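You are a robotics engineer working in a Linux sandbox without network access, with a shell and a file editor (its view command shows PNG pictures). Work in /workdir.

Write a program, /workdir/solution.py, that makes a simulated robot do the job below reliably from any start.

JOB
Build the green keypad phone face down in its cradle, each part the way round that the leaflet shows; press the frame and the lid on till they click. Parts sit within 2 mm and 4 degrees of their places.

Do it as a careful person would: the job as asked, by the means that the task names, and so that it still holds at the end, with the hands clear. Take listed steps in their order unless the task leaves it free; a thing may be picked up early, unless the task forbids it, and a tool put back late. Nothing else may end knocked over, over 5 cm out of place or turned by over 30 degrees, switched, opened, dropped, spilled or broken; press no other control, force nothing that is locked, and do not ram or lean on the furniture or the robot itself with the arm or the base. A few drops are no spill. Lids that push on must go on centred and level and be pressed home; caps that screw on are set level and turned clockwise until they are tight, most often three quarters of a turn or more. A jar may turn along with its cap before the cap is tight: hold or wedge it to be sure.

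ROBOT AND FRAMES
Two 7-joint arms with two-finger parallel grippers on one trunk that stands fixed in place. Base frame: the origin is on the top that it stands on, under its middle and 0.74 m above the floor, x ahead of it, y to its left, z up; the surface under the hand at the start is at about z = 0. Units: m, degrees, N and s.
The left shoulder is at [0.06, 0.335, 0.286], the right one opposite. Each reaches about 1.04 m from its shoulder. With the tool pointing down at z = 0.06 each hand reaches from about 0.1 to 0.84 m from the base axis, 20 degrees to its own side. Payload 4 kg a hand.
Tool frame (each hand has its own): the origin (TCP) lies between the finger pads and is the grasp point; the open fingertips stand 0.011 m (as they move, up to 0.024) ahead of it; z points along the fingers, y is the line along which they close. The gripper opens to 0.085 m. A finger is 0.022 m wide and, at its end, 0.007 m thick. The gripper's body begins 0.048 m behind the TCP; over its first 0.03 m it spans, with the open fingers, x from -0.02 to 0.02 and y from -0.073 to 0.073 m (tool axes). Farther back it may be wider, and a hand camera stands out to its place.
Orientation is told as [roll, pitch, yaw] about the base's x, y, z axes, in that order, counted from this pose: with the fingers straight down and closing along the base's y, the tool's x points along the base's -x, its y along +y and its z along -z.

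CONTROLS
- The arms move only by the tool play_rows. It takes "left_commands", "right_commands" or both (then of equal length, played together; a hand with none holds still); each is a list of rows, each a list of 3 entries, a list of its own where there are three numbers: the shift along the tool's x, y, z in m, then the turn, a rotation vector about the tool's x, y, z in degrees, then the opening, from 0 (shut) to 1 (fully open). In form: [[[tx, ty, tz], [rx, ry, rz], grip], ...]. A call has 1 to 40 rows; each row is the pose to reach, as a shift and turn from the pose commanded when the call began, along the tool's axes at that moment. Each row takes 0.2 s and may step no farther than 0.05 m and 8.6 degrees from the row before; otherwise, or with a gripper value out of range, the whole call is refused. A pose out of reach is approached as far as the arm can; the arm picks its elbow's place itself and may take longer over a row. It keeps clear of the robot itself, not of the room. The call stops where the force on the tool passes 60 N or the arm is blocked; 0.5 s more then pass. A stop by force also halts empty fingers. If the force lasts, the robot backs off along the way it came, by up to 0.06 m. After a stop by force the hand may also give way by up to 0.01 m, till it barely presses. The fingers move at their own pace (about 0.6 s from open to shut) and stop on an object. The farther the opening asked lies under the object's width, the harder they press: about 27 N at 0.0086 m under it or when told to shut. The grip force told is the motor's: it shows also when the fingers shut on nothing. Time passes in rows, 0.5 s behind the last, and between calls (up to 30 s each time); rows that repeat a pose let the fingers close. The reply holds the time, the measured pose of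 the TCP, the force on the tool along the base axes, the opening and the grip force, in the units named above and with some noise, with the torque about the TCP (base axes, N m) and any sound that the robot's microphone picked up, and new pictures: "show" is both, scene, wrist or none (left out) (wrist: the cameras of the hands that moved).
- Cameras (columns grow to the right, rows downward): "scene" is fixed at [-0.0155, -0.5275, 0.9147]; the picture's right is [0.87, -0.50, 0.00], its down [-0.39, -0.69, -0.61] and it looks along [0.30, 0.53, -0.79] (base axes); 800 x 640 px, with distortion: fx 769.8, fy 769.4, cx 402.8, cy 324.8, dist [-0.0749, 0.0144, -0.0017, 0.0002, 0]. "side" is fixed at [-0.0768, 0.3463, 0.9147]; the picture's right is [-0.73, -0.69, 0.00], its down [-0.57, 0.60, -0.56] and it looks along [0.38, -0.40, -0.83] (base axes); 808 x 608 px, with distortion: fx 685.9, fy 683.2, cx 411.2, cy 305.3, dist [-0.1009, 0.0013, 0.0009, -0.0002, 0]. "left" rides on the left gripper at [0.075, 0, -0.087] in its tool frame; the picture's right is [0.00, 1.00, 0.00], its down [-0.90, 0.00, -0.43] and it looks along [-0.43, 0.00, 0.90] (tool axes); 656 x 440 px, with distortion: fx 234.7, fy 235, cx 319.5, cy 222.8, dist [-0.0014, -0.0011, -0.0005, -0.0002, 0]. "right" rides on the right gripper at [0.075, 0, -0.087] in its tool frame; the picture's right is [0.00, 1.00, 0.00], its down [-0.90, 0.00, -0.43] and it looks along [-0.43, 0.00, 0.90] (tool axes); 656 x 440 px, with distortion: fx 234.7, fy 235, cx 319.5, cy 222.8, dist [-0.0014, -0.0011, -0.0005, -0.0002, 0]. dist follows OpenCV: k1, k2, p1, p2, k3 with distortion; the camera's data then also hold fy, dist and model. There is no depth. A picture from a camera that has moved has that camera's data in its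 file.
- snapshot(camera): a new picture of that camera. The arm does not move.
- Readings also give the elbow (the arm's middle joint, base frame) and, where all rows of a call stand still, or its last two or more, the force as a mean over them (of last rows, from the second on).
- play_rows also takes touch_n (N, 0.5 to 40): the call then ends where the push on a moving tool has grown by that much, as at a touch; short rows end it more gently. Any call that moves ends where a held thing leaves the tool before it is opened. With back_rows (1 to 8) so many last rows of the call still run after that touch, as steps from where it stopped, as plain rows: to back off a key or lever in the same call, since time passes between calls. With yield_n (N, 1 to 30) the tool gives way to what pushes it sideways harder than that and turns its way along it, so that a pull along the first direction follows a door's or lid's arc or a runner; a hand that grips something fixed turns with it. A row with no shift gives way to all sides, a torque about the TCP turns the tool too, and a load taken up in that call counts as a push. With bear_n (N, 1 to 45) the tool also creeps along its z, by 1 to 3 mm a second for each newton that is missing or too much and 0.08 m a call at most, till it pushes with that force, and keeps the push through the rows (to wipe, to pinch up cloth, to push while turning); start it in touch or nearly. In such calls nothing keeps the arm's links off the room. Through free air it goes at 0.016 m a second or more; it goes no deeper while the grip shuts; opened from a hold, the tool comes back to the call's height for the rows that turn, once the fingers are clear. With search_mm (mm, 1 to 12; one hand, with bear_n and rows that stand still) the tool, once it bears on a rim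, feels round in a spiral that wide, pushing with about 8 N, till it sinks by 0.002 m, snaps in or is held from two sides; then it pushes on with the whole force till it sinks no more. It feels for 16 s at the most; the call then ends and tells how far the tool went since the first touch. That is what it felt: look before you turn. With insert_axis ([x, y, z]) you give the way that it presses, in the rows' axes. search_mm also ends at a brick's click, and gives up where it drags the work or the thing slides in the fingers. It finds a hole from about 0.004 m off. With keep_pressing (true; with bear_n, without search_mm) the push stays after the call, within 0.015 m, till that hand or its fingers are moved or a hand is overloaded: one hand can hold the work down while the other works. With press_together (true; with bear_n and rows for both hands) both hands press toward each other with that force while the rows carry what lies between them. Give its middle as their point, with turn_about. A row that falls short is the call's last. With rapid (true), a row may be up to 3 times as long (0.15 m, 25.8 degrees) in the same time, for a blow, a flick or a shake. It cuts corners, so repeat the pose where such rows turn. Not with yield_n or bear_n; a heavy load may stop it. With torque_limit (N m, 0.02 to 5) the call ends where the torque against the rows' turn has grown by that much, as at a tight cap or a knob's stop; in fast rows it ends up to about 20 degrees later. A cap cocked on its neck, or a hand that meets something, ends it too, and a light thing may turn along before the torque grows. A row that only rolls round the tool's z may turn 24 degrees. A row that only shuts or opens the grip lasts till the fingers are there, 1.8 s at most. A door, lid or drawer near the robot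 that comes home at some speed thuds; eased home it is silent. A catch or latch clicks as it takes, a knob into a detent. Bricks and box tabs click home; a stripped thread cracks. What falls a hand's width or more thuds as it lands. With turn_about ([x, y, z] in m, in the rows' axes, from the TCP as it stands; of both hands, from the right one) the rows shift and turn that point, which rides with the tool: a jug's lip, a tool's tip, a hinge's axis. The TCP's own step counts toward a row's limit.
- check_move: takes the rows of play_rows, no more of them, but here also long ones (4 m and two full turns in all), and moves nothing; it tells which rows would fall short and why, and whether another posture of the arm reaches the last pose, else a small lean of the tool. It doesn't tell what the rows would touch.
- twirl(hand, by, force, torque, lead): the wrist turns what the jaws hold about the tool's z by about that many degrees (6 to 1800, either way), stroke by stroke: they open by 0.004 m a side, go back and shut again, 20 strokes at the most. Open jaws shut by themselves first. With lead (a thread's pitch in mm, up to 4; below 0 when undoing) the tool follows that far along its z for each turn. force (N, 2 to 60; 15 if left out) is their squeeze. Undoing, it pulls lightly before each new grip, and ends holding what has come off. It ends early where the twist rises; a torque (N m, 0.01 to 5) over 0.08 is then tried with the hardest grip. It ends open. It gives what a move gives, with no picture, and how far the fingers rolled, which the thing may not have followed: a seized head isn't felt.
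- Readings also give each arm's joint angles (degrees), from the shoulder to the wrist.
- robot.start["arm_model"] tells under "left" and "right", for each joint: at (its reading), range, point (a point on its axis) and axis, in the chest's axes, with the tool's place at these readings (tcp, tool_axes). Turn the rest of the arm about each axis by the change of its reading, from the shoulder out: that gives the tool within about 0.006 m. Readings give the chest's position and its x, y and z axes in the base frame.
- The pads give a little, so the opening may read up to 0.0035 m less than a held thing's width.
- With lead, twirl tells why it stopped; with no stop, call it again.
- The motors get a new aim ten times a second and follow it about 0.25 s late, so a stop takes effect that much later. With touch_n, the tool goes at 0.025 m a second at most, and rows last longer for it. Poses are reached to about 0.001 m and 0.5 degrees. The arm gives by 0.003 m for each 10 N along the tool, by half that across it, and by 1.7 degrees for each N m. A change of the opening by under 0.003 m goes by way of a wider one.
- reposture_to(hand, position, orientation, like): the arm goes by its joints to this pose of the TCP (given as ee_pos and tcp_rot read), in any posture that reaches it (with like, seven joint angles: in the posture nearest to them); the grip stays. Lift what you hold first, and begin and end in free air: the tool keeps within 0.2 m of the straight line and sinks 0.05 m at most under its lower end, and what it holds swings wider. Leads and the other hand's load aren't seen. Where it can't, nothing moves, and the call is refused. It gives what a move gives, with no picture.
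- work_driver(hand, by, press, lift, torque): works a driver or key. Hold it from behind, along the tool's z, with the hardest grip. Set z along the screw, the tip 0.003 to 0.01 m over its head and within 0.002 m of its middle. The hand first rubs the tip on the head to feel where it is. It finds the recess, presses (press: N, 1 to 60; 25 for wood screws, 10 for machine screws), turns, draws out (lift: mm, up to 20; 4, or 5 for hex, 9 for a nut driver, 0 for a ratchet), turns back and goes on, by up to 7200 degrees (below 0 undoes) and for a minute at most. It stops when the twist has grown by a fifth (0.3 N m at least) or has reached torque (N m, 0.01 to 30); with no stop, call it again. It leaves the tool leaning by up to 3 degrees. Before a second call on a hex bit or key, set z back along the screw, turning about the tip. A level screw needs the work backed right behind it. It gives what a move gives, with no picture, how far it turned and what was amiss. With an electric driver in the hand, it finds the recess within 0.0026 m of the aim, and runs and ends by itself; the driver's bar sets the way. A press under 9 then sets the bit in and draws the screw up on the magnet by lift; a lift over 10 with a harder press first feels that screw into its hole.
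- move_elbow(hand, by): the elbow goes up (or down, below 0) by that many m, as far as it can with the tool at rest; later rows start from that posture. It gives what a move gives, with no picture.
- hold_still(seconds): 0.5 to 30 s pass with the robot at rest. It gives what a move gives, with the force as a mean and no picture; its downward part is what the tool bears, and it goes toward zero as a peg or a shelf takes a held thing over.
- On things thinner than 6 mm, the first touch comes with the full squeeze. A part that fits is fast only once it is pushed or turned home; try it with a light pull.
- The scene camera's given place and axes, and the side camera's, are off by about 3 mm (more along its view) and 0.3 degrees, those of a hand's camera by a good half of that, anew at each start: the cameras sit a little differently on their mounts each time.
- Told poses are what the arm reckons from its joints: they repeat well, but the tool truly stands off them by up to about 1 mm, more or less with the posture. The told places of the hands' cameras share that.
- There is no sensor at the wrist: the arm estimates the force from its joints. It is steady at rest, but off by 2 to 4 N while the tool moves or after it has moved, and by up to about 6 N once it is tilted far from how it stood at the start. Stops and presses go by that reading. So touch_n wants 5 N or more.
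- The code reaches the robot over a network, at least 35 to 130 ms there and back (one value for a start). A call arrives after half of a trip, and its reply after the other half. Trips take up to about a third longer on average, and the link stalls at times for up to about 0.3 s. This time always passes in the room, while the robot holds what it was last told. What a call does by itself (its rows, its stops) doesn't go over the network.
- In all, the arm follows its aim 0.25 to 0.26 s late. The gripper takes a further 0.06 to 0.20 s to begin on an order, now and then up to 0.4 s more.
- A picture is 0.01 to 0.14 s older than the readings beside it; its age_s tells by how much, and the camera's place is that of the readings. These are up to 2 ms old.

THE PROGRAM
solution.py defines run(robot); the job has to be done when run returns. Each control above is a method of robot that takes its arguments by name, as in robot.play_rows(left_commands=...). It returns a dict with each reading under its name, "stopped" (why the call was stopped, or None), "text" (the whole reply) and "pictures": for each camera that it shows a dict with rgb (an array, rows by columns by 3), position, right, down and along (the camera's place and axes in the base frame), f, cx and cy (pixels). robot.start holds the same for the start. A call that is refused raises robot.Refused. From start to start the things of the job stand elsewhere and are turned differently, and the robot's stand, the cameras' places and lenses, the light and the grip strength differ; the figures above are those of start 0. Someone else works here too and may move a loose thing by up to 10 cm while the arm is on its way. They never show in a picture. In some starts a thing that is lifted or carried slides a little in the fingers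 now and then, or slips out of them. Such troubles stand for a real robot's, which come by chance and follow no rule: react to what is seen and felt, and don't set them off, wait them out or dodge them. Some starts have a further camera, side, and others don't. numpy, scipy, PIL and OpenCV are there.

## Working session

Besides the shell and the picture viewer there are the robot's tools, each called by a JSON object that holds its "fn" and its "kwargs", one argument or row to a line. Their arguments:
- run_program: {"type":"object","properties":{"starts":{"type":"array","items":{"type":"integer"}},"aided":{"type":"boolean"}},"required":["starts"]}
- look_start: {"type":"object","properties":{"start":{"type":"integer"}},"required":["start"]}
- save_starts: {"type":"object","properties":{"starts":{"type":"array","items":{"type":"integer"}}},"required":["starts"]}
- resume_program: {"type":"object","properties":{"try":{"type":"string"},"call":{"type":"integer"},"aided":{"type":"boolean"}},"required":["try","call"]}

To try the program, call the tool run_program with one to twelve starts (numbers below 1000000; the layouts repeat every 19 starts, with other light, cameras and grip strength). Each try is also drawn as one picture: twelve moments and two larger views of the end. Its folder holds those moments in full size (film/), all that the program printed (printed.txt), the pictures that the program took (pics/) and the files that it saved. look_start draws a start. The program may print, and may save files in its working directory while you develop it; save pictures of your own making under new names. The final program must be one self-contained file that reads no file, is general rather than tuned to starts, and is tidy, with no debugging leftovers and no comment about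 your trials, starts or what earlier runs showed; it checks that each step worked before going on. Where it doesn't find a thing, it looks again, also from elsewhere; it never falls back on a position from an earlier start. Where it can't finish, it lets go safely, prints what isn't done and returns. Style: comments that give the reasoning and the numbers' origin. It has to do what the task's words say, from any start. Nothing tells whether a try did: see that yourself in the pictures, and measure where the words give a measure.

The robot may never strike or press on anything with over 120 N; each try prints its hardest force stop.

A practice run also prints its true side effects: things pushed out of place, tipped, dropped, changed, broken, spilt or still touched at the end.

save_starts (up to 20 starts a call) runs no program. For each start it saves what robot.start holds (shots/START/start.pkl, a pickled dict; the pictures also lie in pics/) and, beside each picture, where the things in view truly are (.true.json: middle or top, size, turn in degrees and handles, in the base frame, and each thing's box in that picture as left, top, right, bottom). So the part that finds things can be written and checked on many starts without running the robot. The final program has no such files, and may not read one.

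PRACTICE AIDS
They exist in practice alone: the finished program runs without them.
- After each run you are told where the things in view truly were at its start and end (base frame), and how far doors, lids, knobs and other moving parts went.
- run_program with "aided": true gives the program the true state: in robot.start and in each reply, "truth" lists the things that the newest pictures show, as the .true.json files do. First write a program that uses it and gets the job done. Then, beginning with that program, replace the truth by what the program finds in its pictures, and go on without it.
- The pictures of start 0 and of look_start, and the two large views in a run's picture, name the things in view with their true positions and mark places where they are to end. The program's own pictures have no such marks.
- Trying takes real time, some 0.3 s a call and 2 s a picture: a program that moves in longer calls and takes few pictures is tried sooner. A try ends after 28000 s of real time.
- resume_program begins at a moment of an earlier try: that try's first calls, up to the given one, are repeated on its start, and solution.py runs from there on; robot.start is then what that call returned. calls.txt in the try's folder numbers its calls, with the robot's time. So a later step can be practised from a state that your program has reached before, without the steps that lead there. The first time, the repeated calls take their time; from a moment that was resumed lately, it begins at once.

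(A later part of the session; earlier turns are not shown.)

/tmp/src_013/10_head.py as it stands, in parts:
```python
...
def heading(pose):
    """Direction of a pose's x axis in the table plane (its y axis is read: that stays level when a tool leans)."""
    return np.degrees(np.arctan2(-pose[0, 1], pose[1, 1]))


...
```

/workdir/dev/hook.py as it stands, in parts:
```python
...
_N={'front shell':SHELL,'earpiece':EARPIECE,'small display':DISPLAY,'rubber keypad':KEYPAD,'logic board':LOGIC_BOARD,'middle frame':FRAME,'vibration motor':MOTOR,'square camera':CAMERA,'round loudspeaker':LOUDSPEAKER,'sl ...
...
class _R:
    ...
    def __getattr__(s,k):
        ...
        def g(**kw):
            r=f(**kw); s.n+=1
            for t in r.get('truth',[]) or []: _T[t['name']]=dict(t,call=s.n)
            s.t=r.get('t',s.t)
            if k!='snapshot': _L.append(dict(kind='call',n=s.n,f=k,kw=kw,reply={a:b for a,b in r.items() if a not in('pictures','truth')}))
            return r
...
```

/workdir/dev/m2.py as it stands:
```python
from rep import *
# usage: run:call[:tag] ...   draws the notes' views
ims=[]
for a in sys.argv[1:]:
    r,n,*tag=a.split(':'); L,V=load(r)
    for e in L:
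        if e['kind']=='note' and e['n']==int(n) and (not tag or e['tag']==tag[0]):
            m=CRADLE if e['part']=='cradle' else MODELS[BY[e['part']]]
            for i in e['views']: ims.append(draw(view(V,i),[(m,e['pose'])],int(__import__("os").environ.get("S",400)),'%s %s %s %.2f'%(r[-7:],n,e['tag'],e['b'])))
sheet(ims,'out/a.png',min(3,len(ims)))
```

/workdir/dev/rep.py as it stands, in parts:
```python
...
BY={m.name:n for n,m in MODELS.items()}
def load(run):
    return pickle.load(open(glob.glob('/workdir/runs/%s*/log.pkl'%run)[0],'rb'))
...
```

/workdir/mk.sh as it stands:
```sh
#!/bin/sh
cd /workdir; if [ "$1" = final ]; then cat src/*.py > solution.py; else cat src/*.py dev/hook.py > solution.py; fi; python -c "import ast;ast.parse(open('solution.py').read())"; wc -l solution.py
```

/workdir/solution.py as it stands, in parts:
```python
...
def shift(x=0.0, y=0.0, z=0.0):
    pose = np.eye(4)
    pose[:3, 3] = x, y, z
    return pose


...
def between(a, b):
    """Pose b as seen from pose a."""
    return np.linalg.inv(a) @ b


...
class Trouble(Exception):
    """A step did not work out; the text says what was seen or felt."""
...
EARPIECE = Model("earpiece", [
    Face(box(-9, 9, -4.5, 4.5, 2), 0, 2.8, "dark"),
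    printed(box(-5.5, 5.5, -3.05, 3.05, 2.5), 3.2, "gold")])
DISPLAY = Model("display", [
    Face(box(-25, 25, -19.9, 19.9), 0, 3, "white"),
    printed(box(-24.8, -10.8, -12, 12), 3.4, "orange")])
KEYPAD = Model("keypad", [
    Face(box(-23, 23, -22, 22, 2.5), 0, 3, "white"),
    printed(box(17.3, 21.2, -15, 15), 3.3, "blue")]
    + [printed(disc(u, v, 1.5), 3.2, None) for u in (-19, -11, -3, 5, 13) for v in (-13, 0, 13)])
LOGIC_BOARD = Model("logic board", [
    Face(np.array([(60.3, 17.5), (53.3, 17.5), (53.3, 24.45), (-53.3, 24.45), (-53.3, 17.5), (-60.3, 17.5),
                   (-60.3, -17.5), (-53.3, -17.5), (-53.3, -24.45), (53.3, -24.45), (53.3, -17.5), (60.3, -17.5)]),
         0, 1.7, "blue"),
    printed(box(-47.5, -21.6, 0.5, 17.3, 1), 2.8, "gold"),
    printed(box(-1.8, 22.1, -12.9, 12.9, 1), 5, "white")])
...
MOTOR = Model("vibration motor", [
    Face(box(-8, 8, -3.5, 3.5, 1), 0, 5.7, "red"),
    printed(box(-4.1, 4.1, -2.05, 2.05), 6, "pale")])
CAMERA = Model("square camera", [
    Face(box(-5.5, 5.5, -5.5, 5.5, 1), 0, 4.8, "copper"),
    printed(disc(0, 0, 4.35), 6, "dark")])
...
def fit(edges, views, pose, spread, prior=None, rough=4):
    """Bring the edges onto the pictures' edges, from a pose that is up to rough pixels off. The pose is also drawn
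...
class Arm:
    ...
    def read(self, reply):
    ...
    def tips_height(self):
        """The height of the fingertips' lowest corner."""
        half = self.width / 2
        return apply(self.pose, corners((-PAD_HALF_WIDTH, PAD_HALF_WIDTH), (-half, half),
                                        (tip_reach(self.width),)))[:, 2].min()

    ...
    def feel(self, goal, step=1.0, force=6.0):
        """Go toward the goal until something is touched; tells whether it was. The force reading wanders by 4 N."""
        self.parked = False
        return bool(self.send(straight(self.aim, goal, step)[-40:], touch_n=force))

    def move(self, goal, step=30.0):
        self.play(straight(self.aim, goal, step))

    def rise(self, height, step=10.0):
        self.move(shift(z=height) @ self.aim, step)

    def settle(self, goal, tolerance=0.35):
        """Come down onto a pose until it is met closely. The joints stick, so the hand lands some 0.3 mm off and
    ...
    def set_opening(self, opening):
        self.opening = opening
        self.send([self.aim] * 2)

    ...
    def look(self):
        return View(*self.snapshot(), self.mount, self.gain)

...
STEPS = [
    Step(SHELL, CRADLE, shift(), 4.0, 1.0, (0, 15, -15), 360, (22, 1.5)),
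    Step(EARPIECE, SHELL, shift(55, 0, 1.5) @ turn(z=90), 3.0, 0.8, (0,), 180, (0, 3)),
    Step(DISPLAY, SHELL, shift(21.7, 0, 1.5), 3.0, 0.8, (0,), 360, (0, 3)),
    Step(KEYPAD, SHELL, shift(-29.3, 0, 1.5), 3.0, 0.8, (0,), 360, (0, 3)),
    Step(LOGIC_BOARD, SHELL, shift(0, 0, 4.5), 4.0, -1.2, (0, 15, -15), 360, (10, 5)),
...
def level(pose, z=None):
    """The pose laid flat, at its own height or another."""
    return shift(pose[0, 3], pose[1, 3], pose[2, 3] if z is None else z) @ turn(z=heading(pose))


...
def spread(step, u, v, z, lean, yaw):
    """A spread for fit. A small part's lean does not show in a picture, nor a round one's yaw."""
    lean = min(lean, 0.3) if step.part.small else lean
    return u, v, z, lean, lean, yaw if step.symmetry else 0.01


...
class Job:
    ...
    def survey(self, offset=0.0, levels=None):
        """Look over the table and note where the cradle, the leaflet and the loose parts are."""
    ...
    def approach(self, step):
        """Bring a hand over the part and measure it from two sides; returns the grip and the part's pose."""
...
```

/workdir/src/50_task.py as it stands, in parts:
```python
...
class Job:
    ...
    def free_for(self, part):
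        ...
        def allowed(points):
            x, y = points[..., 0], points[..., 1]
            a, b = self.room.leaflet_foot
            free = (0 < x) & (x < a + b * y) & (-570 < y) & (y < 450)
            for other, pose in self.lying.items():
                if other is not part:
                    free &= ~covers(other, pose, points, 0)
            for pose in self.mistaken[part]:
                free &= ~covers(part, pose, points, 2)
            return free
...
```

```bash
cd /workdir && python dev/rep.py 014_start5 seated slid press down ground | awk '{$2="";print}' | sed 's/ z [0-9]*-[0-9]*//' | python -c "
import sys,re
for l in sys.stdin:
    l=l.rstrip()
    if ' slid ' in l: continue
    if ' seated ' in l or ' down ' in l: l=re.sub(r'\[[^\]]*\] ','',l,1)
    if ' ground ' in l or ' press ' in l: l=l.split('[')[0]
    print(l)"; python dev/rep.py 014_start9 earpiece | head -24
```

```text
==
28  ground shell 8.25 0.00 
43  down shell 1.04 0.00 t1 seat [0.4 -0.5 1.0 0.3 -0.1 0.3]
50  seated shell 0.00 0.89 t0 seat [-0.2 0.1 0.3 0.2 -0.7 0.3]
61  seated shell 0.00 0.88 t0 seat [0.6 0.1 0.6 0.4 -0.4 -0.1]
72  seated shell 0.00 0.88 t0 seat [-0.8 -0.1 0.2 0.1 -0.7 0.0]
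83  seated shell 0.00 0.87 t0 seat [0.4 0.4 0.5 0.2 -0.5 -0.1]
94  seated shell 0.00 0.87 t0 seat [0.7 -0.4 0.6 0.3 -0.3 -0.0]
105  seated shell 0.00 0.88 t0 seat [0.6 0.4 0.2 0.2 -0.3 -0.0]
112  ground rpiece 7.08 0.00 
126  down rpiece 2.16 0.00 t2 seat [-0.1 -0.5 2.2 -0.2 0.3 0.1]
131  down rpiece 2.66 1.00 t2 seat [0.4 -0.7 2.7 -0.2 -0.2 0.1]
137  seated rpiece 0.00 0.71 t0 seat [-0.4 0.4 0.2 0.0 -0.0 -0.1]
148  seated rpiece 0.00 0.75 t0 seat [-0.6 -0.4 0.9 0.0 0.0 -0.2]
159  seated rpiece 0.00 0.74 t0 seat [-0.1 0.5 -0.3 0.0 -0.0 -0.9]
170  seated rpiece 0.00 0.73 t0 seat [0.4 0.0 0.1 0.0 0.0 0.4]
180  seated rpiece 0.00 0.76 t0 seat [-0.5 -0.2 0.1 0.0 -0.0 -0.5]
192  seated rpiece 0.00 0.70 t0 seat [0.4 0.4 0.4 0.0 -0.0 0.3]
199  ground isplay 6.61 0.00 
214  down isplay 2.64 0.00 t0 seat [0.6 -0.9 2.6 -0.4 -0.3 0.2]
217  down isplay 3.24 1.00 t1 seat [-0.2 0.3 3.2 0.1 0.1 0.2]
225  seated isplay 0.00 0.96 t1 seat [-1.0 2.8 3.1 1.4 -0.2 0.7]
236  seated isplay 0.00 1.00 t0 seat [-0.2 0.3 0.0 0.1 -0.3 0.1]
247  seated isplay 0.00 1.00 t0 seat [0.2 0.1 -0.0 -0.2 0.3 0.1]
258  seated isplay 0.00 1.00 t0 seat [-0.7 0.1 -0.3 -0.0 0.4 0.1]
269  seated isplay 0.00 1.00 t0 seat [-0.5 0.4 -0.0 0.6 0.1 0.0]
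280  seated isplay 0.00 1.00 t0 seat [-0.4 -0.4 -0.2 0.5 0.1 0.1]
291  seated isplay 0.00 1.00 t0 seat [-0.5 -0.0 -0.3 0.8 -0.2 0.1]
307  ground keypad 7.10 0.00 
323  down keypad 4.12 0.00 t0 seat [0.0 0.1 4.1 -0.1 -0.1 -0.1]
331  seated keypad 0.00 1.00 t0 seat [-0.4 0.3 0.2 0.1 -0.0 -0.1]
342  seated keypad 0.00 1.00 t0 seat [0.0 0.3 -0.1 0.1 0.4 -0.1]
353  seated keypad 0.00 0.98 t0 seat [-1.4 0.0 -0.2 0.2 -0.0 -0.2]
364  seated keypad 0.00 1.00 t0 seat [-1.1 0.2 -0.3 0.1 0.6 0.2]
376  seated keypad 0.00 1.00 t0 seat [-0.9 -0.6 0.3 -0.0 0.4 0.1]
386  seated keypad 0.00 0.99 t0 seat [-0.7 0.0 0.1 0.4 0.3 0.0]
395  ground board 7.13 0.00 
411  down board 3.08 0.00 t1 seat [0.1 0.5 3.1 0.1 0.1 0.3]
413  down board 3.38 1.00 t1 seat [0.2 -0.1 3.4 0.1 0.1 -0.2]
419  seated board 0.00 0.91 t0 seat [-0.6 0.3 -0.6 -0.4 0.5 -0.2]
430  seated board 0.00 0.89 t0 seat [0.1 0.4 -0.1 -0.3 0.3 -0.2]
442  seated board 0.00 0.92 t0 seat [-0.5 0.4 -0.5 -0.3 0.5 -0.5]
453  seated board 0.00 0.92 t0 seat [-0.7 0.4 -0.4 -0.0 0.3 -0.4]
464  seated board 0.00 0.90 t0 seat [-0.4 0.1 -0.6 -0.2 0.5 -0.5]
475  seated board 0.00 0.89 t0 seat [-0.2 0.1 -0.1 -0.0 0.2 -0.7]
482  ground frame -0.46 0.00 
495  down frame -0.83 0.00 t0 seat [-0.1 -0.0 -0.8 0.3 -0.0 -0.3]
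501  seated frame 0.00 0.83 t0 seat [-0.0 0.1 -0.6 0.0 0.0 -0.3]
505  press frame 15.00 1.00 
512  seated frame 0.00 0.80 t0 seat [0.2 0.1 -0.6 -0.1 0.2 -0.4]
527  ground motor 7.57 0.00 
540  down motor -0.61 0.00 t1 seat [-0.8 -0.5 -0.6 0.1 0.1 0.0]
546  seated motor 0.00 0.99 t0 seat [0.7 -0.0 0.8 -0.0 -0.1 0.1]
557  seated motor 0.00 0.98 t0 seat [0.6 -0.1 0.8 0.0 -0.1 -0.4]
569  seated motor 0.00 0.95 t0 seat [-0.3 -0.2 0.7 0.0 -0.1 -0.0]
580  seated motor 0.00 1.00 t0 seat [0.0 0.4 0.0 -0.0 -0.1 0.1]
591  seated motor 0.00 0.96 t0 seat [0.1 -0.4 0.5 0.0 -0.1 0.1]
602  seated motor 0.00 1.00 t0 seat [-0.1 -0.0 0.1 0.0 -0.1 0.5]
609  ground camera 7.92 0.00 
627  down camera 1.02 0.00 t0 seat [-0.1 -0.1 1.0 -0.1 0.1 -0.0]
633  seated camera 0.00 0.93 t0 seat [0.1 0.1 0.8 0.0 0.2 -0.1]
644  seated camera 0.00 0.98 t0 seat [0.2 0.3 0.7 -0.0 0.2 0.7]
655  seated camera 0.00 0.95 t0 seat [-0.7 0.4 0.7 0.0 0.2 0.2]
666  seated camera 0.00 0.94 t0 seat [-0.5 0.3 0.6 0.0 0.1 0.1]
677  seated camera 0.00 0.98 t0 seat [-0.4 -0.3 0.6 0.0 0.2 0.4]
688  seated camera 0.00 0.96 t0 seat [-0.7 0.5 0.1 -0.0 0.2 0.0]
695  ground peaker 7.19 0.00 
710  down peaker 0.15 0.00 t2 seat [-0.0 -0.3 0.2 -0.0 -0.3 0.0]
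716  seated peaker 0.00 1.00 t0 seat [-0.1 0.2 -0.5 0.0 0.1 0.0]
727  seated peaker 0.00 1.00 t0 seat [0.1 0.1 -0.3 0.0 0.0 -0.0]
738  seated peaker 0.00 0.98 t0 seat [-0.2 -0.0 -0.1 0.1 -0.0 -0.0]
749  seated peaker 0.00 1.00 t0 seat [-0.1 0.2 0.1 0.0 -0.0 0.0]
760  seated peaker 0.00 1.00 t0 seat [0.0 -0.1 -0.2 -0.0 0.0 -0.0]
771  seated peaker 0.00 1.00 t0 seat [-0.1 0.2 -0.3 0.1 0.0 0.0]
779  ground attery 6.52 0.00 
794  down attery 0.87 0.00 t0 seat [-0.2 -0.3 0.9 -0.0 -0.3 -0.1]
800  seated attery 0.00 0.89 t0 seat [0.2 -0.0 0.6 0.5 -0.9 -0.0]
811  seated attery 0.00 0.93 t0 seat [0.6 -0.1 0.8 0.1 -1.4 -0.1]
822  seated attery 0.00 0.94 t0 seat [-0.4 -0.2 0.4 0.0 -1.4 -0.0]
834  seated attery 0.00 0.91 t0 seat [0.7 0.3 1.1 -0.0 -1.5 0.1]
845  seated attery 0.00 0.92 t0 seat [-0.1 -0.3 -0.4 0.1 -0.4 0.1]
856  seated attery 0.00 0.96 t0 seat [0.1 0.1 0.2 -0.2 -0.7 0.1]
865  ground lid -1.47 0.00 
879  down lid -1.00 0.00 t0 seat [-0.7 -0.3 -1.0 -0.0 0.0 -0.3]
885  seated lid 0.00 0.96 t0 seat [-0.1 -0.0 -0.5 0.1 -0.0 -0.3]
890  press lid 15.00 1.00 
897  seated lid 0.00 0.97 t0 seat [-0.2 0.2 -0.4 -0.1 0.2 -0.1]
== 014_start9
25 l survey  rpiece 0.18 0.00 [1.3 -1.8 0.0 0.0 0.0 -1.0] z 15-18 t0
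115 l measure rpiece 0.19 0.93 [-0.5 -0.3 0.7 0.0 0.0 0.7] z 15-18 t0
117 l last    rpiece 0.00 0.84 [-0.4 -0.0 0.7 0.0 0.1 0.5] z 15-18 t0
118 l ground  rpiece 7.46 0.00 [-0.4 -0.0 0.7 0.0 0.1 0.5] z 15-18 t0
121 l closed  rpiece 6.00 0.30 [-0.0 6.0 5.3 0.0 0.1 1.4] z 10-19 t55
121 l trouble rpiece 0.00 0.00 [-0.2 4.9 31.8 2.2 -179.7 0.3] z 10-19 t55
129 l measure rpiece 0.30 0.43 [-0.3 -0.4 2.8 -0.0 -0.0 -1.1] z 8-17 t71
129 l measure rpiece 0.38 0.36 [-58.4 -36.4 4.6 -0.0 -0.0 -56.2] z 8-17 t71
154 r survey  rpiece 0.18 0.00 [2.7 -3.3 7.0 0.0 0.0 -1.0] z 8-17 t71
163 l measure rpiece 0.26 0.55 [2.6 0.5 -1.6 0.0 -0.0 1.9] z 8-17 t71
167 l last    rpiece 0.00 0.40 [0.2 0.6 -1.6 0.0 -0.0 1.9] z 8-17 t70
167 l trouble rpiece 0.00 0.00 [1.2 1.3 29.4 3.3 -179.7 -0.3] z 8-17 t70
175 l measure rpiece 0.27 0.50 [0.7 0.5 -0.2 0.1 -0.0 0.3] z 8-17 t70
175 l measure rpiece 0.31 0.47 [-0.1 0.4 -0.2 0.0 -0.0 -2.2] z 8-17 t70
198 r survey  rpiece 0.17 0.00 [-45.6 -43.7 14.0 0.0 0.0 -23.5] z 8-17 t70
206 l measure rpiece 0.31 0.51 [-56.6 -40.0 4.0 0.0 0.0 -9.2] z 8-17 t70
206 l measure rpiece 0.21 0.53 [-0.3 -2.1 6.2 0.0 0.0 1.4] z 8-17 t70
227 r survey  rpiece 0.17 0.00 [-1.8 -8.2 14.0 0.0 0.0 -1.0] z 8-17 t70
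239 l measure rpiece 0.44 0.41 [-9.4 -7.4 19.0 0.0 -0.0 4.7] z 8-17 t70
239 l measure rpiece 0.33 0.42 [-6.7 0.4 14.7 0.0 0.0 6.4] z 8-17 t70
260 r survey  rpiece 0.19 0.00 [-60.2 -37.2 0.0 0.0 0.0 -16.0] z 8-17 t70
272 l measure rpiece 0.48 0.30 [-61.9 -40.2 8.6 0.0 -0.0 -33.6] z 8-17 t70
272 l measure rpiece 0.27 0.59 [-9.7 -0.8 14.8 0.0 -0.0 20.2] z 8-17 t70<string>:6: DeprecationWarning: 'count' is passed as positional argument
```

```bash
cd /workdir && cat > dev/c1.py <<'E'
from rep import *
L,V=load(sys.argv[1]); a,b=int(sys.argv[2]),int(sys.argv[3])
for e in L:
    if a<=e['n']<=b:
        if e['kind']=='call':
            r=e['reply']; sd='left' if 'left_commands' in e['kw'] or e['kw'].get('hand')=='left' else 'right'
            rows=e['kw'].get(sd+'_commands',[])
            print(e['n'],e['f'][:4],sd[0],len(rows),'t%.1f'%r['t'],np.array(r[sd+'_ee_pos'])*1000,np.array(r[sd+'_tcp_rot']),'F',np.array(r[sd+'_force']),'w%.1f/%.1f'%(r[sd+'_gripper_width']*1000,rows[-1][2]*85 if rows else -1),r[sd+'_finger_force'],str(r['stopped'] or '')[:60],r.get('heard',''))
        else:
            t=e['truth'].get(BY.get(e['part']))
            print('    ',e['tag'],e['pose'][:3,3],'%.1f'%heading(e['pose']),t and (t['centre'],t['yaw'],t['tilt'],t['foot_top_z']))
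E
python dev/c1.py 014_start9 115 123; python dev/c1.py 014_start5 111 117; python dev/c1.py 014_start5 210 225; rm -f out/a.png; S=500 python dev/m2.py 014_start9:117:last 014_start9:163 014_start5:111:last 014_start5:137:seated
```

```text
     measure [212.3 -303.5 15.7] 91.7 ([0.212, -0.303, 0.017], -89.0, 0, [0.015, 0.018])
116 play l 3 t159.4 [213.0 -304.5 47.2] [0.0 -0.1 91.9] F [2.4 0.7 0.5] w16.8/17.0 0.2  
     last [212.0 -303.4 15.7] 91.5 ([0.212, -0.303, 0.017], -89.0, 0, [0.015, 0.018])
118 play l 15 t163.1 [212.8 -304.4 32.6] [0.0 -0.1 91.9] F [0.3 1.7 1.6] w16.8/17.0 0.0 stopped in row 14 (left hand): the force on the tool changed 
     ground [212.0 -303.4 15.7] 91.5 ([0.212, -0.303, 0.016], -89.0, 0, [0.015, 0.018])
119 play l 5 t164.7 [211.9 -303.4 40.1] [0.0 0.0 91.4] F [0.7 -0.8 0.3] w16.8/17.0 0.0  
120 play l 4 t166.1 [211.9 -303.2 40.5] [0.0 0.0 91.4] F [0.4 0.5 0.5] w16.8/17.0 0.1  
121 play l 2 t167.9 [213.1 -303.2 41.8] [-0.2 0.3 91.4] F [4.1 -2.1 4.0] w6.0/5.0 0.3  
     closed [212.0 -303.0 15.3] 91.4 ([0.218, -0.303, 0.015], -90.0, 55, [0.01, 0.019])
     trouble [213.1 -303.2 41.8] 91.4 ([0.218, -0.303, 0.015], -90.0, 55, [0.01, 0.019])
122 play l 2 t169.2 [211.7 -302.9 40.2] [-0.2 0.2 91.4] F [2.2 -0.7 -1.0] w12.0/12.0 0.1  
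123 play l 3 t170.4 [212.3 -302.7 68.8] [-0.2 0.3 91.4] F [0.1 0.4 -0.8] w12.0/12.0 0.1  
     last [223.1 -183.4 14.3] 86.7 ([0.223, -0.184, 0.017], -93.0, 0, [0.015, 0.018])
112 play l 15 t145.7 [223.9 -184.0 31.6] [-0.2 -0.2 87.1] F [-0.3 0.3 1.5] w16.8/17.0 0.2 stopped in row 13 (left hand): the force on the tool changed 
     ground [223.1 -183.4 14.3] 86.7 ([0.223, -0.184, 0.016], -93.0, 0, [0.015, 0.018])
113 play l 5 t147.3 [223.1 -183.4 39.0] [0.1 -0.1 86.2] F [0.3 -0.2 1.0] w16.4/17.0 0.0  
114 play l 2 t149.1 [223.1 -183.5 39.1] [0.1 -0.1 86.2] F [0.2 -0.1 0.7] w9.2/5.0 16.9  
     closed [223.1 -183.3 14.2] 86.6 ([0.223, -0.184, 0.018], -94.0, 3, [0.015, 0.02])
115 play l 3 t150.3 [223.1 -183.5 51.1] [0.1 0.0 86.2] F [-0.1 -0.5 -1.7] w9.2/5.0 17.3  
     held [223.2 -183.3 26.8] 86.2 ([0.223, -0.184, 0.029], -94.0, 3, [0.027, 0.032])
117 play l 9 t152.9 [405.9 -19.9 49.5] [0.2 -0.2 89.5] F [-0.7 0.0 0.7] w9.2/5.0 17.2  
210 play l 4 t255.6 [372.0 -18.9 38.9] [1.0 -0.5 179.9] F [0.1 -0.8 0.0] w40.0/35.8 14.9  
211 play l 4 t257.0 [371.9 -18.7 39.1] [1.0 -0.5 179.9] F [0.9 0.3 0.4] w40.0/35.8 14.8  
212 play l 4 t258.4 [372.0 -18.9 39.3] [1.0 -0.5 179.9] F [0.6 -0.7 0.9] w40.0/35.8 14.6  
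213 play l 4 t259.8 [372.0 -18.9 39.0] [1.0 -0.5 179.9] F [0.5 -0.1 0.8] w40.0/35.8 15.3  
     over [372.1 -19.1 17.1] -0.0 ([0.372, -0.02, 0.019], -90.0, 0, [0.017, 0.021])
214 play l 9 t261.8 [372.1 -19.9 37.9] [1.4 -0.3 179.9] F [0.5 -1.7 2.1] w40.0/35.8 14.2 stopped in row 7 (left hand): the force on the tool changed  
     down [372.3 -20.2 16.0] -0.0 ([0.372, -0.021, 0.018], -90.0, 0, [0.016, 0.019])
215 play l 4 t263.2 [370.9 -19.3 38.2] [1.1 -0.8 179.9] F [0.0 -2.2 0.7] w40.0/35.8 14.6  
216 play l 4 t264.6 [371.2 -19.0 39.2] [1.0 -0.8 179.9] F [-0.8 -2.1 2.5] w40.0/35.8 15.2  
217 play l 4 t266.0 [371.5 -18.9 38.5] [0.9 -0.7 179.9] F [-0.9 -2.2 3.7] w40.0/35.8 14.7  
     down [371.5 -19.0 16.6] -0.0 ([0.371, -0.02, 0.018], -90.0, 1, [0.016, 0.02])
218 play l 2 t267.0 [371.4 -18.1 38.0] [0.9 -0.7 179.9] F [-0.4 -1.3 1.9] w42.3/42.3 0.1  
219 play l 3 t268.2 [371.0 -18.3 43.4] [0.9 -0.7 179.9] F [-0.4 0.0 -0.5] w42.3/42.3 0.0  
220 play l 2 t269.2 [371.0 -18.4 43.2] [0.9 -0.7 179.9] F [-0.8 0.3 -0.1] w42.3/42.3 0.1  
221 play l 2 t270.2 [372.4 -18.9 44.9] [0.9 -0.7 179.4] F [-0.4 -0.6 -0.1] w42.3/42.3 0.2  
222 play l 1 t271.4 [372.1 -19.0 45.8] [0.9 -0.7 179.4] F [0.1 0.3 0.1] w85.3/85.0 0.0  
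224 play l 2 t272.5 [317.1 -18.4 45.1] [0.9 -0.6 179.4] F [1.6 -0.3 -0.5] w85.3/85.0 0.0  
     cradle [350.1 -19.5 11.7] -0.0 None
     base [350.1 -18.8 11.7] -0.1 ([0.35, -0.015, 0.018], -89.0, 5, [0.012, 0.025])
     seated [371.0 -16.6 16.3] 0.5 ([0.371, -0.017, 0.018], -89.0, 1, [0.017, 0.02])
```

View /workdir/out/a.png

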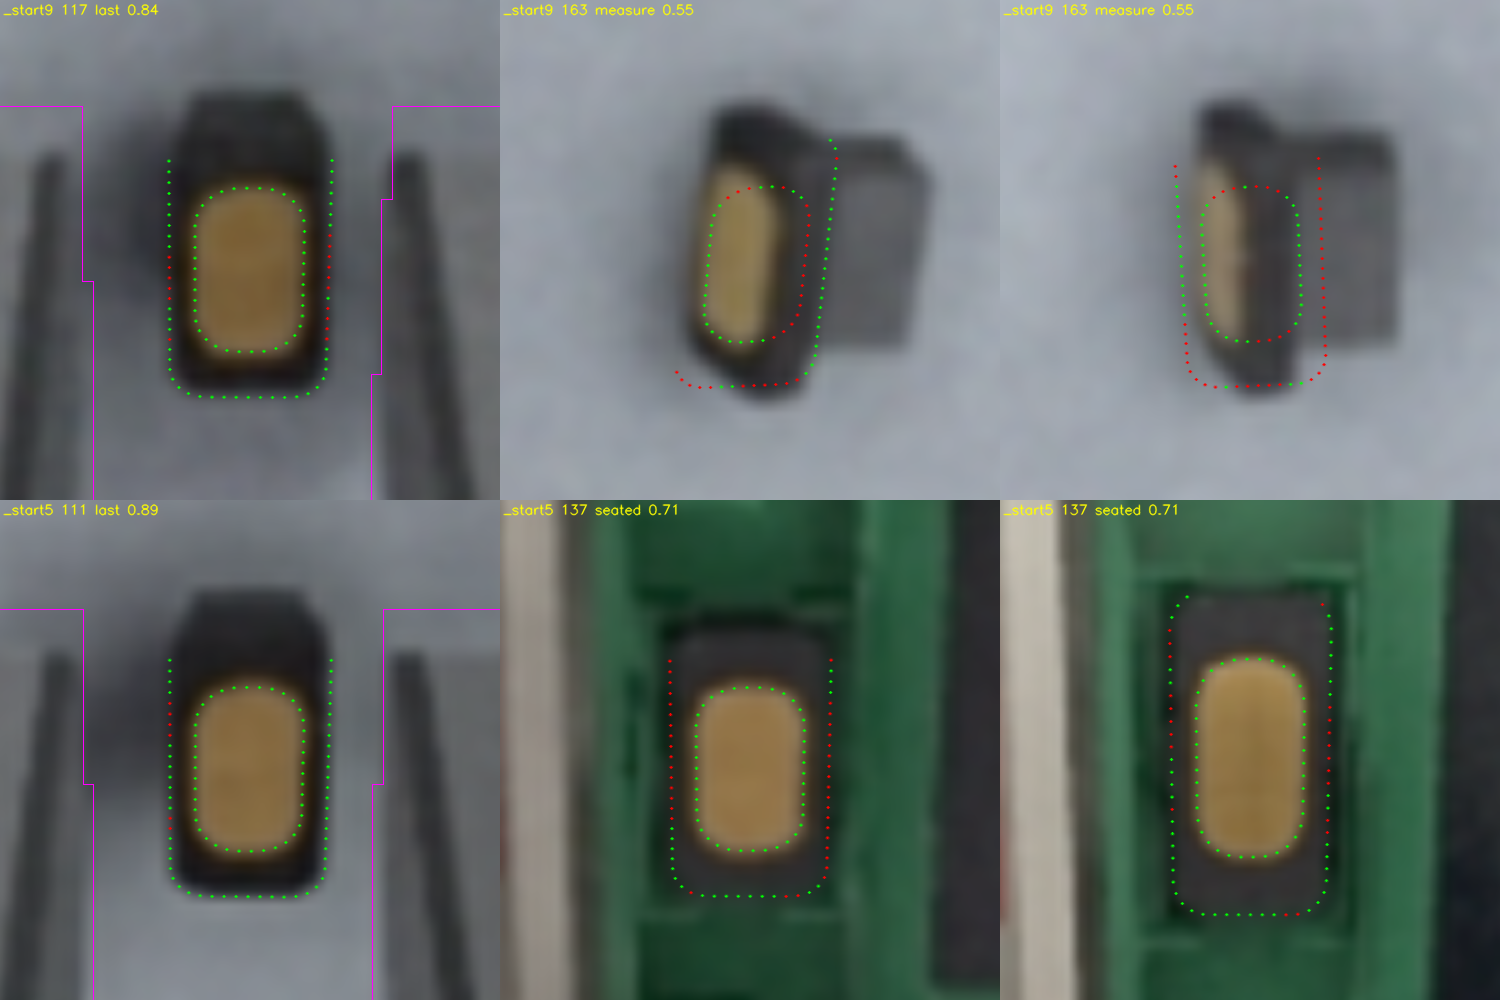

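```bash
cd /workdir && python - <<'E'
s=open('dev/hook.py').read()
s=s.replace("reply={a:b for a,b in r.items() if a not in('pictures','truth')}))","reply={a:b for a,b in r.items() if a not in('pictures','truth')},truth={t['name']:(t['centre'],t['yaw'],t.get('tilt'),t['foot_top_z']) for t in r.get('truth',[]) or [] if t['name'] in _N}))")
open('dev/hook.py','w').write(s)
E
cat > dev/x_grip.py <<'E'

def _exp(self):
    self.survey()
    for step in STEPS:
        part=step.part
        if part not in (EARPIECE,DISPLAY,KEYPAD,LOGIC_BOARD,MOTOR,CAMERA): continue
        name=[k for k,m in _N.items() if m is part][0]
        try:
            grip,pose=self.approach(step); arm=grip.arm
            arm.opening=part.width+8
            arm.move(shift(z=part.height+4-step.tips)@pose@grip.hold,12)
            view=arm.look(); pose=fit(part.edges,[view],pose,spread(step,2,2,.3,.3,1),rough=3)[0]
            arm.feel(shift(z=-14-step.tips)@pose@grip.hold,1.5)
            pose=level(pose,arm.tips_height()+7); out=[]; side=1
            for tips in ((-2.5,-1.5,-0.5) if part is LOGIC_BOARD else (-2,-1,0,0.8) if part.height<4 else (0,1,2,2.6)):
                for under in (2.5,4):
                    for off in (0,0.9):
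                        arm.settle(pose@shift(0,off*side,tips-step.tips)@grip.hold,0.4); side=-side if off else side
                        arm.set_opening(part.width-under); t=_T[name]
                        out.append('%d%s'%(t['tilt'],'+%d'%round(t['centre'][2]*1000-15-part.height/2) if t['centre'][2]*1000-15-part.height/2>0.9 else ''))
                        if under==2.5 and off==0 and len(out)==1: f=arm.squeeze
                        bad=abs(arm.width-part.width)>1.5
                        pose=pose@shift(0,between(pose,arm.pose)[1,3])
                        arm.set_opening(part.width+8)
                        if bad or _T[name]['tilt']>5: out.append('X'); raise Trouble('x')
                out.append('|')
        except Trouble as t: pass
        print(name[-8:],'F%.0f'%f,' '.join(out)); arm.aim=arm.pose.copy(); arm.rise(40)
Job.assemble=_exp
E
./mk.sh; cat dev/x_grip.py >> solution.py
```

```text
1202 solution.py
```

{"fn": "run_program", "kwargs": {
  "starts": [0,9,8,14],
  "aided": true
}}

```text
start 0: the program ran to its end; ended at 34 s after 21 calls; force stops 0; side effects: none; picture: runs/015_start0/film.png
truly, at the start (base frame, m): front shell middle [0.342, 0.24, 0.019], turned -83.0 degrees; rubber keypad middle [0.218, 0.224, 0.017], turned -83.0 degrees; small display middle [0.23, 0.13, 0.017], turned -83.0 degrees; earpiece middle [0.262, -0.206, 0.017], turned -93.0 degrees; logic board middle [0.354, 0.146, 0.017], turned -83.0 degrees; round loudspeaker middle [0.307, -0.208, 0.018], turned -93.0 degrees; square camera middle [0.303, -0.264, 0.018], turned -93.0 degrees; vibration motor middle [0.259, -0.262, 0.018], turned -93.0 degrees; slim battery middle [0.286, -0.145, 0.018], turned -93.0 degrees; middle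 frame middle [0.179, -0.001, 0.006], turned -51.0 degrees; battery lid middle [0.428, -0.349, 0.009], turned -139.0 degrees; keypad phone leaflet middle [0.611, 0.026, 0.133], turned -90.0 degrees; rear parts board middle [0.362, -0.208, 0.008], turned -93.0 degrees; front parts board middle [0.303, 0.187, 0.008], turned -83.0 degrees; red scrap tray middle [0.31, 0.445, 0.011], turned -90.0 degrees; camera leaflet middle [0.609, 0.6, 0.133], turned -90.0 degrees
truly, at the end (base frame, m): front shell middle [0.342, 0.24, 0.019], turned -83.0 degrees; rubber keypad middle [0.218, 0.224, 0.017], turned -83.0 degrees; small display middle [0.23, 0.13, 0.017], turned -83.0 degrees; earpiece middle [0.262, -0.206, 0.017], turned -93.0 degrees; logic board middle [0.354, 0.146, 0.017], turned -83.0 degrees; round loudspeaker middle [0.307, -0.208, 0.018], turned -93.0 degrees; square camera middle [0.303, -0.264, 0.018], turned -93.0 degrees; vibration motor middle [0.259, -0.262, 0.018], turned -93.0 degrees; slim battery middle [0.286, -0.145, 0.018], turned -93.0 degrees; middle frame middle [0.179, -0.001, 0.006], turned -51.0 degrees; battery lid middle [0.428, -0.349, 0.009], turned -139.0 degrees; front parts board middle [0.303, 0.187, 0.008], turned -83.0 degrees; black rubber pad middle [0.14, -0.715, 0.018], turned -90.0 degrees; pink phone body middle [0.24, -0.715, 0.019], turned -90.0 degrees; phone parts board middle [0.24, -0.715, 0.008], turned -90.0 degrees; white phone screen middle [0.34, -0.715, 0.016], turned -90.0 degrees
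Traceback (most recent call last):
  File "solution.py", line 1199, in run
    try: _run(_rob)
         ~~~~^^^^^^
  File "solution.py", line 1165, in run
    job.assemble()
    ~~~~~~~~~~~~^^
  File "solution.py", line 1211, in _exp
    grip,pose=self.approach(step); arm=grip.arm
              ~~~~~~~~~~~~~^^^^^^
  File "solution.py", line 941, in approach
    grip = self.plan(step, self.lying[part], self.seat(step))
                                             ~~~~~~~~~^^^^^^
  File "solution.py", line 798, in seat
    return self.cradle @ self.built[step.base] @ step.seat
                         ~~~~~~~~~~^^^^^^^^^^^
KeyError: <<run_path>.Model object at 0x7f4d1973b610>

calls 21 t 33.9

start 9: the program ran to its end; ended at 44 s after 22 calls; force stops 0; side effects: none; picture: runs/015_start9/film.png
truly, at the start (base frame, m): front shell middle [0.398, 0.185, 0.019], turned -94.0 degrees; rubber keypad middle [0.273, 0.195, 0.017], turned -94.0 degrees; small display middle [0.266, 0.101, 0.017], turned -94.0 degrees; earpiece middle [0.212, -0.303, 0.017], turned -89.0 degrees; logic board middle [0.391, 0.092, 0.017], turned -94.0 degrees; round loudspeaker middle [0.257, -0.302, 0.018], turned -89.0 degrees; square camera middle [0.258, -0.358, 0.018], turned -89.0 degrees; vibration motor middle [0.213, -0.359, 0.018], turned -89.0 degrees; slim battery middle [0.231, -0.24, 0.018], turned -89.0 degrees; middle frame middle [0.356, -0.249, 0.014], turned -89.0 degrees; battery lid middle [0.349, -0.386, 0.012], turned -178.0 degrees; keypad phone leaflet middle [0.598, -0.068, 0.133], turned -89.0 degrees; rear parts board middle [0.312, -0.297, 0.008], turned -89.0 degrees; front parts board middle [0.35, 0.142, 0.008], turned -94.0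 degrees
truly, at the end (base frame, m): front shell middle [0.398, 0.185, 0.019], turned -94.0 degrees; rubber keypad middle [0.273, 0.195, 0.017], turned -94.0 degrees; small display middle [0.266, 0.101, 0.017], turned -94.0 degrees; earpiece middle [0.212, -0.303, 0.017], turned -89.0 degrees; logic board middle [0.391, 0.092, 0.017], turned -94.0 degrees; round loudspeaker middle [0.257, -0.302, 0.018], turned -89.0 degrees; square camera middle [0.258, -0.358, 0.018], turned -89.0 degrees; vibration motor middle [0.213, -0.359, 0.018], turned -89.0 degrees; slim battery middle [0.231, -0.24, 0.018], turned -89.0 degrees; middle frame middle [0.356, -0.249, 0.014], turned -89.0 degrees; battery lid middle [0.349, -0.386, 0.012], turned -178.0 degrees; front parts board middle [0.35, 0.142, 0.008], turned -94.0 degrees; black rubber pad middle [0.14, -0.765, 0.018], turned -90.0 degrees; pink phone body middle [0.24, -0.765, 0.019], turned -90.0 degrees; phone parts board middle [0.24, -0.765, 0.008], turned -90.0 degrees; white phone screen middle [0.34, -0.765, 0.016], turned -90.0 degrees
Traceback (most recent call last):
  File "solution.py", line 1199, in run
    try: _run(_rob)
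         ~~~~^^^^^^
  File "solution.py", line 1165, in run
    job.assemble()
    ~~~~~~~~~~~~^^
  File "solution.py", line 1211, in _exp
    grip,pose=self.approach(step); arm=grip.arm
              ~~~~~~~~~~~~~^^^^^^
  File "solution.py", line 941, in approach
    grip = self.plan(step, self.lying[part], self.seat(step))
                                             ~~~~~~~~~^^^^^^
  File "solution.py", line 798, in seat
    return self.cradle @ self.built[step.base] @ step.seat
                         ~~~~~~~~~~^^^^^^^^^^^
KeyError: <<run_path>.Model object at 0x7f8dd52eb610>

calls 22 t 43.8

start 8: the program ran to its end; ended at 36 s after 22 calls; force stops 0; side effects: none; picture: runs/015_start8/film.png
truly, at the start (base frame, m): front shell middle [0.395, 0.286, 0.019], turned -82.0 degrees; rubber keypad middle [0.271, 0.269, 0.017], turned -82.0 degrees; small display middle [0.284, 0.176, 0.017], turned -82.0 degrees; earpiece middle [0.249, -0.16, 0.017], turned -69.0 degrees; logic board middle [0.408, 0.193, 0.017], turned -82.0 degrees; round loudspeaker middle [0.292, -0.144, 0.018], turned -69.0 degrees; square camera middle [0.311, -0.197, 0.018], turned -69.0 degrees; vibration motor middle [0.269, -0.213, 0.018], turned -69.0 degrees; slim battery middle [0.246, -0.095, 0.018], turned -69.0 degrees; middle frame middle [0.125, 0.076, 0.006], turned -12.0 degrees; battery lid middle [0.439, -0.154, 0.012], turned -149.0 degrees; rear parts board middle [0.342, -0.121, 0.008], turned -69.0 degrees; front parts board middle [0.357, 0.233, 0.008], turned -82.0 degrees; keypad phone leaflet middle [0.624, 0.081, 0.133], turned -90.0 degrees; red scrap tray middle [0.31, 0.545, 0.011], turned -90.0 degrees
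truly, at the end (base frame, m): front shell middle [0.395, 0.286, 0.019], turned -82.0 degrees; rubber keypad middle [0.271, 0.269, 0.017], turned -82.0 degrees; small display middle [0.284, 0.176, 0.017], turned -82.0 degrees; earpiece middle [0.249, -0.16, 0.017], turned -69.0 degrees; logic board middle [0.408, 0.193, 0.017], turned -82.0 degrees; round loudspeaker middle [0.292, -0.144, 0.018], turned -69.0 degrees; square camera middle [0.311, -0.197, 0.018], turned -69.0 degrees; vibration motor middle [0.269, -0.213, 0.018], turned -69.0 degrees; slim battery middle [0.246, -0.095, 0.018], turned -69.0 degrees; middle frame middle [0.125, 0.076, 0.006], turned -12.0 degrees; battery lid middle [0.439, -0.154, 0.012], turned -149.0 degrees; front parts board middle [0.357, 0.233, 0.008], turned -82.0 degrees; black rubber pad middle [0.14, -0.615, 0.018], turned -90.0 degrees; pink phone body middle [0.24, -0.615, 0.019], turned -90.0 degrees; phone parts board middle [0.24, -0.615, 0.008], turned -90.0 degrees; rear parts board middle [0.342, -0.121, 0.008], turned -69.0 degrees
Traceback (most recent call last):
  File "solution.py", line 1199, in run
    try: _run(_rob)
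         ~~~~^^^^^^
  File "solution.py", line 1165, in run
    job.assemble()
    ~~~~~~~~~~~~^^
  File "solution.py", line 1211, in _exp
    grip,pose=self.approach(step); arm=grip.arm
              ~~~~~~~~~~~~~^^^^^^
  File "solution.py", line 941, in approach
    grip = self.plan(step, self.lying[part], self.seat(step))
                                             ~~~~~~~~~^^^^^^
  File "solution.py", line 798, in seat
    return self.cradle @ self.built[step.base] @ step.seat
                         ~~~~~~~~~~^^^^^^^^^^^
KeyError: <<run_path>.Model object at 0x7f6e3a72b610>

calls 22 t 36.2

start 14: the program ran to its end; ended at 35 s after 21 calls; force stops 0; side effects: none; picture: runs/015_start14/film.png
truly, at the start (base frame, m): front shell middle [0.293, 0.279, 0.019], turned -75.0 degrees; rubber keypad middle [0.172, 0.246, 0.017], turned -75.0 degrees; small display middle [0.197, 0.156, 0.017], turned -75.0 degrees; earpiece middle [0.256, -0.069, 0.017], turned -126.0 degrees; logic board middle [0.317, 0.188, 0.017], turned -75.0 degrees; round loudspeaker middle [0.292, -0.095, 0.018], turned -126.0 degrees; square camera middle [0.26, -0.141, 0.018], turned -126.0 degrees; vibration motor middle [0.223, -0.115, 0.018], turned -126.0 degrees; slim battery middle [0.308, -0.03, 0.018], turned -126.0 degrees; middle frame middle [0.183, -0.239, 0.006], turned 51.0 degrees; battery lid middle [0.387, -0.149, 0.012], turned 34.0 degrees; keypad phone leaflet middle [0.612, 0.046, 0.133], turned -91.0 degrees; rear parts board middle [0.339, -0.124, 0.008], turned -126.0 degrees; front parts board middle [0.262, 0.222, 0.008], turned -75.0 degrees; red scrap tray middle [0.31, 0.545, 0.011], turned -90.0 degrees
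truly, at the end (base frame, m): front shell middle [0.293, 0.279, 0.019], turned -75.0 degrees; rubber keypad middle [0.172, 0.246, 0.017], turned -75.0 degrees; small display middle [0.197, 0.156, 0.017], turned -75.0 degrees; earpiece middle [0.256, -0.069, 0.017], turned -126.0 degrees; logic board middle [0.317, 0.188, 0.017], turned -75.0 degrees; round loudspeaker middle [0.292, -0.095, 0.018], turned -126.0 degrees; square camera middle [0.26, -0.141, 0.018], turned -126.0 degrees; vibration motor middle [0.223, -0.115, 0.018], turned -126.0 degrees; slim battery middle [0.308, -0.03, 0.018], turned -126.0 degrees; middle frame middle [0.183, -0.239, 0.006], turned 51.0 degrees; battery lid middle [0.387, -0.149, 0.012], turned 34.0 degrees; front parts board middle [0.262, 0.222, 0.008], turned -75.0 degrees; black rubber pad middle [0.14, -0.615, 0.018], turned -90.0 degrees; pink phone body middle [0.24, -0.615, 0.019], turned -90.0 degrees; phone parts board middle [0.24, -0.615, 0.008], turned -90.0 degrees; rear parts board middle [0.339, -0.124, 0.008], turned -126.0 degrees
Traceback (most recent call last):
  File "solution.py", line 1199, in run
    try: _run(_rob)
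         ~~~~^^^^^^
  File "solution.py", line 1165, in run
    job.assemble()
    ~~~~~~~~~~~~^^
  File "solution.py", line 1211, in _exp
    grip,pose=self.approach(step); arm=grip.arm
              ~~~~~~~~~~~~~^^^^^^
  File "solution.py", line 941, in approach
    grip = self.plan(step, self.lying[part], self.seat(step))
                                             ~~~~~~~~~^^^^^^
  File "solution.py", line 798, in seat
    return self.cradle @ self.built[step.base] @ step.seat
                         ~~~~~~~~~~^^^^^^^^^^^
KeyError: <<run_path>.Model object at 0x7f869772b610>

calls 21 t 35.3
```

```bash
cd /workdir && python - <<'E'
s=open('src/50_task.py').read()
s=s.replace("""            free = (0 < x) & (x < a + b * y) & (-570 < y) & (y < 450)
""","""            free = (0 < x) & (x < a + b * y) & (-600 < y - self.cradle[1, 3]) & (y - self.cradle[1, 3] < 420)
""")
open('src/50_task.py','w').write(s)
s=open('dev/x_grip.py').read()
s=s.replace("    self.survey()\n","    self.survey(); self.seat=lambda step:self.cradle@step.seat; f=0; out=[]\n")
open('dev/x_grip.py','w').write(s)
E
./mk.sh; cat dev/x_grip.py >> solution.py
```

```text
1202 solution.py
```

{"fn": "run_program", "kwargs": {
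  "starts": [9,8],
  "aided": true
}}

```text
start 9: the program ran to its end; ended at 594 s after 427 calls; force stops 0; side effects: none; picture: runs/016_start9/film.png
truly, at the start (base frame, m): front shell middle [0.398, 0.185, 0.019], turned -94.0 degrees; rubber keypad middle [0.273, 0.195, 0.017], turned -94.0 degrees; small display middle [0.266, 0.101, 0.017], turned -94.0 degrees; earpiece middle [0.212, -0.303, 0.017], turned -89.0 degrees; logic board middle [0.391, 0.092, 0.017], turned -94.0 degrees; round loudspeaker middle [0.257, -0.302, 0.018], turned -89.0 degrees; square camera middle [0.258, -0.358, 0.018], turned -89.0 degrees; vibration motor middle [0.213, -0.359, 0.018], turned -89.0 degrees; slim battery middle [0.231, -0.24, 0.018], turned -89.0 degrees; middle frame middle [0.356, -0.249, 0.014], turned -89.0 degrees; battery lid middle [0.349, -0.386, 0.012], turned -178.0 degrees; keypad phone leaflet middle [0.598, -0.068, 0.133], turned -89.0 degrees; rear parts board middle [0.312, -0.297, 0.008], turned -89.0 degrees; front parts board middle [0.35, 0.142, 0.008], turned -94.0 degrees
truly, at the end (base frame, m): front shell middle [0.398, 0.186, 0.019], turned -94.0 degrees; rubber keypad middle [0.273, 0.195, 0.017], turned -94.0 degrees; small display middle [0.266, 0.1, 0.017], turned -94.0 degrees; earpiece middle [0.213, -0.302, 0.017], turned -89.0 degrees; logic board middle [0.391, 0.092, 0.017], turned -95.0 degrees; round loudspeaker middle [0.257, -0.302, 0.018], turned -89.0 degrees; square camera middle [0.258, -0.358, 0.018], turned -88.0 degrees; vibration motor middle [0.213, -0.358, 0.018], turned -89.0 degrees; slim battery middle [0.231, -0.24, 0.018], turned -89.0 degrees; middle frame middle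 [0.356, -0.249, 0.014], turned -89.0 degrees; battery lid middle [0.349, -0.386, 0.012], turned -178.0 degrees; rear parts board middle [0.312, -0.297, 0.008], turned -89.0 degrees; black rubber pad middle [0.14, -0.765, 0.018], turned -90.0 degrees; pink phone body middle [0.24, -0.765, 0.019], turned -90.0 degrees; phone parts board middle [0.24, -0.765, 0.008], turned -90.0 degrees; white phone screen middle [0.34, -0.765, 0.016], turned -90.0 degrees
earpiece F27 8 30+2 0 19+1 | 2+1 15+1 10+1 1+1 | 1 1+1 0 3+1 | 0 5+1 0 0+1 |
 display F10 2+1 4+1 0 4 | 2 5+1 1 4+1 | 0 4+1 2 3 | 0 4+1 3 5+1 |
r keypad F10 2 7+2 2 6+1 | 3+1 6+2 2 6+1 | 3+1 6+2 2 6+1 | 3+1 1 1 7+2 |
ic board F8 1 3 0 2 | 1 2 1 3+2 | 3 X
on motor F35 3+1 1+1 0 2+3 | 0 1+1 0 2+1 | 0 0+1 1+1 1 | 2 3+1 1+1 3+1 |
e camera F10 0+1 2+1 0+1 2+1 | 0+1 2+1 0+1 2+1 | 2+1 1+1 0+1 1+1 | 0+1 1+1 0+1 4+2 |
calls 427 t 593.8

start 8: the program ran to its end; ended at 604 s after 443 calls; force stops 0; side effects: none; picture: runs/016_start8/film.png
truly, at the start (base frame, m): front shell middle [0.395, 0.286, 0.019], turned -82.0 degrees; rubber keypad middle [0.271, 0.269, 0.017], turned -82.0 degrees; small display middle [0.284, 0.176, 0.017], turned -82.0 degrees; earpiece middle [0.249, -0.16, 0.017], turned -69.0 degrees; logic board middle [0.408, 0.193, 0.017], turned -82.0 degrees; round loudspeaker middle [0.292, -0.144, 0.018], turned -69.0 degrees; square camera middle [0.311, -0.197, 0.018], turned -69.0 degrees; vibration motor middle [0.269, -0.213, 0.018], turned -69.0 degrees; slim battery middle [0.246, -0.095, 0.018], turned -69.0 degrees; middle frame middle [0.125, 0.076, 0.006], turned -12.0 degrees; battery lid middle [0.439, -0.154, 0.012], turned -149.0 degrees; rear parts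 board middle [0.342, -0.121, 0.008], turned -69.0 degrees; front parts board middle [0.357, 0.233, 0.008], turned -82.0 degrees; keypad phone leaflet middle [0.624, 0.081, 0.133], turned -90.0 degrees; red scrap tray middle [0.31, 0.545, 0.011], turned -90.0 degrees
truly, at the end (base frame, m): front shell middle [0.395, 0.286, 0.019], turned -82.0 degrees; rubber keypad middle [0.27, 0.267, 0.017], turned -82.0 degrees; small display middle [0.284, 0.176, 0.017], turned -82.0 degrees; earpiece middle [0.249, -0.161, 0.02], turned -69.0 degrees; logic board middle [0.408, 0.192, 0.017], turned -82.0 degrees; round loudspeaker middle [0.292, -0.144, 0.018], turned -69.0 degrees; square camera middle [0.311, -0.196, 0.018], turned -69.0 degrees; vibration motor middle [0.27, -0.214, 0.018], turned -69.0 degrees; slim battery middle [0.246, -0.095, 0.018], turned -69.0 degrees; middle frame middle [0.125, 0.076, 0.006], turned -12.0 degrees; battery lid middle [0.439, -0.154, 0.012], turned -149.0 degrees; rear parts board middle [0.342, -0.121, 0.008], turned -69.0 degrees; black rubber pad middle [0.14, -0.615, 0.018], turned -90.0 degrees; pink phone body middle [0.24, -0.615, 0.019], turned -90.0 degrees; phone parts board middle [0.24, -0.615, 0.008], turned -90.0 degrees; press base middle [0.315, -0.82, 0.035], turned -90.0 degrees
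earpiece F10 2 0+1 0 0+1 | 9 2+1 4+1 1+1 | 0+1 89+7 X
 display F8 2 4+1 3 2 | 2 5+1 2 5+1 | 1 4+1 1 5+1 | 2 4+1 1 4+1 |
r keypad F8 2 3+1 2 5+1 | 2 5+1 3 5+1 | 2 4+1 0 6+1 | 2 5+1 3 5+1 |
ic board F6 1 2 2 2+2 | 1 19+4 X
on motor F8 0+1 5+1 1 1+1 | 0 0+1 0+1 1+1 | 0 3+1 0 1+1 | 0 5+1 0 1+1 |
e camera F11 0+1 1+1 0+1 0+1 | 0+1 2+1 0+1 0+1 | 0+1 2+1 0+1 2+1 | 0 1+1 0+1 1+1 |
calls 443 t 603.9
```

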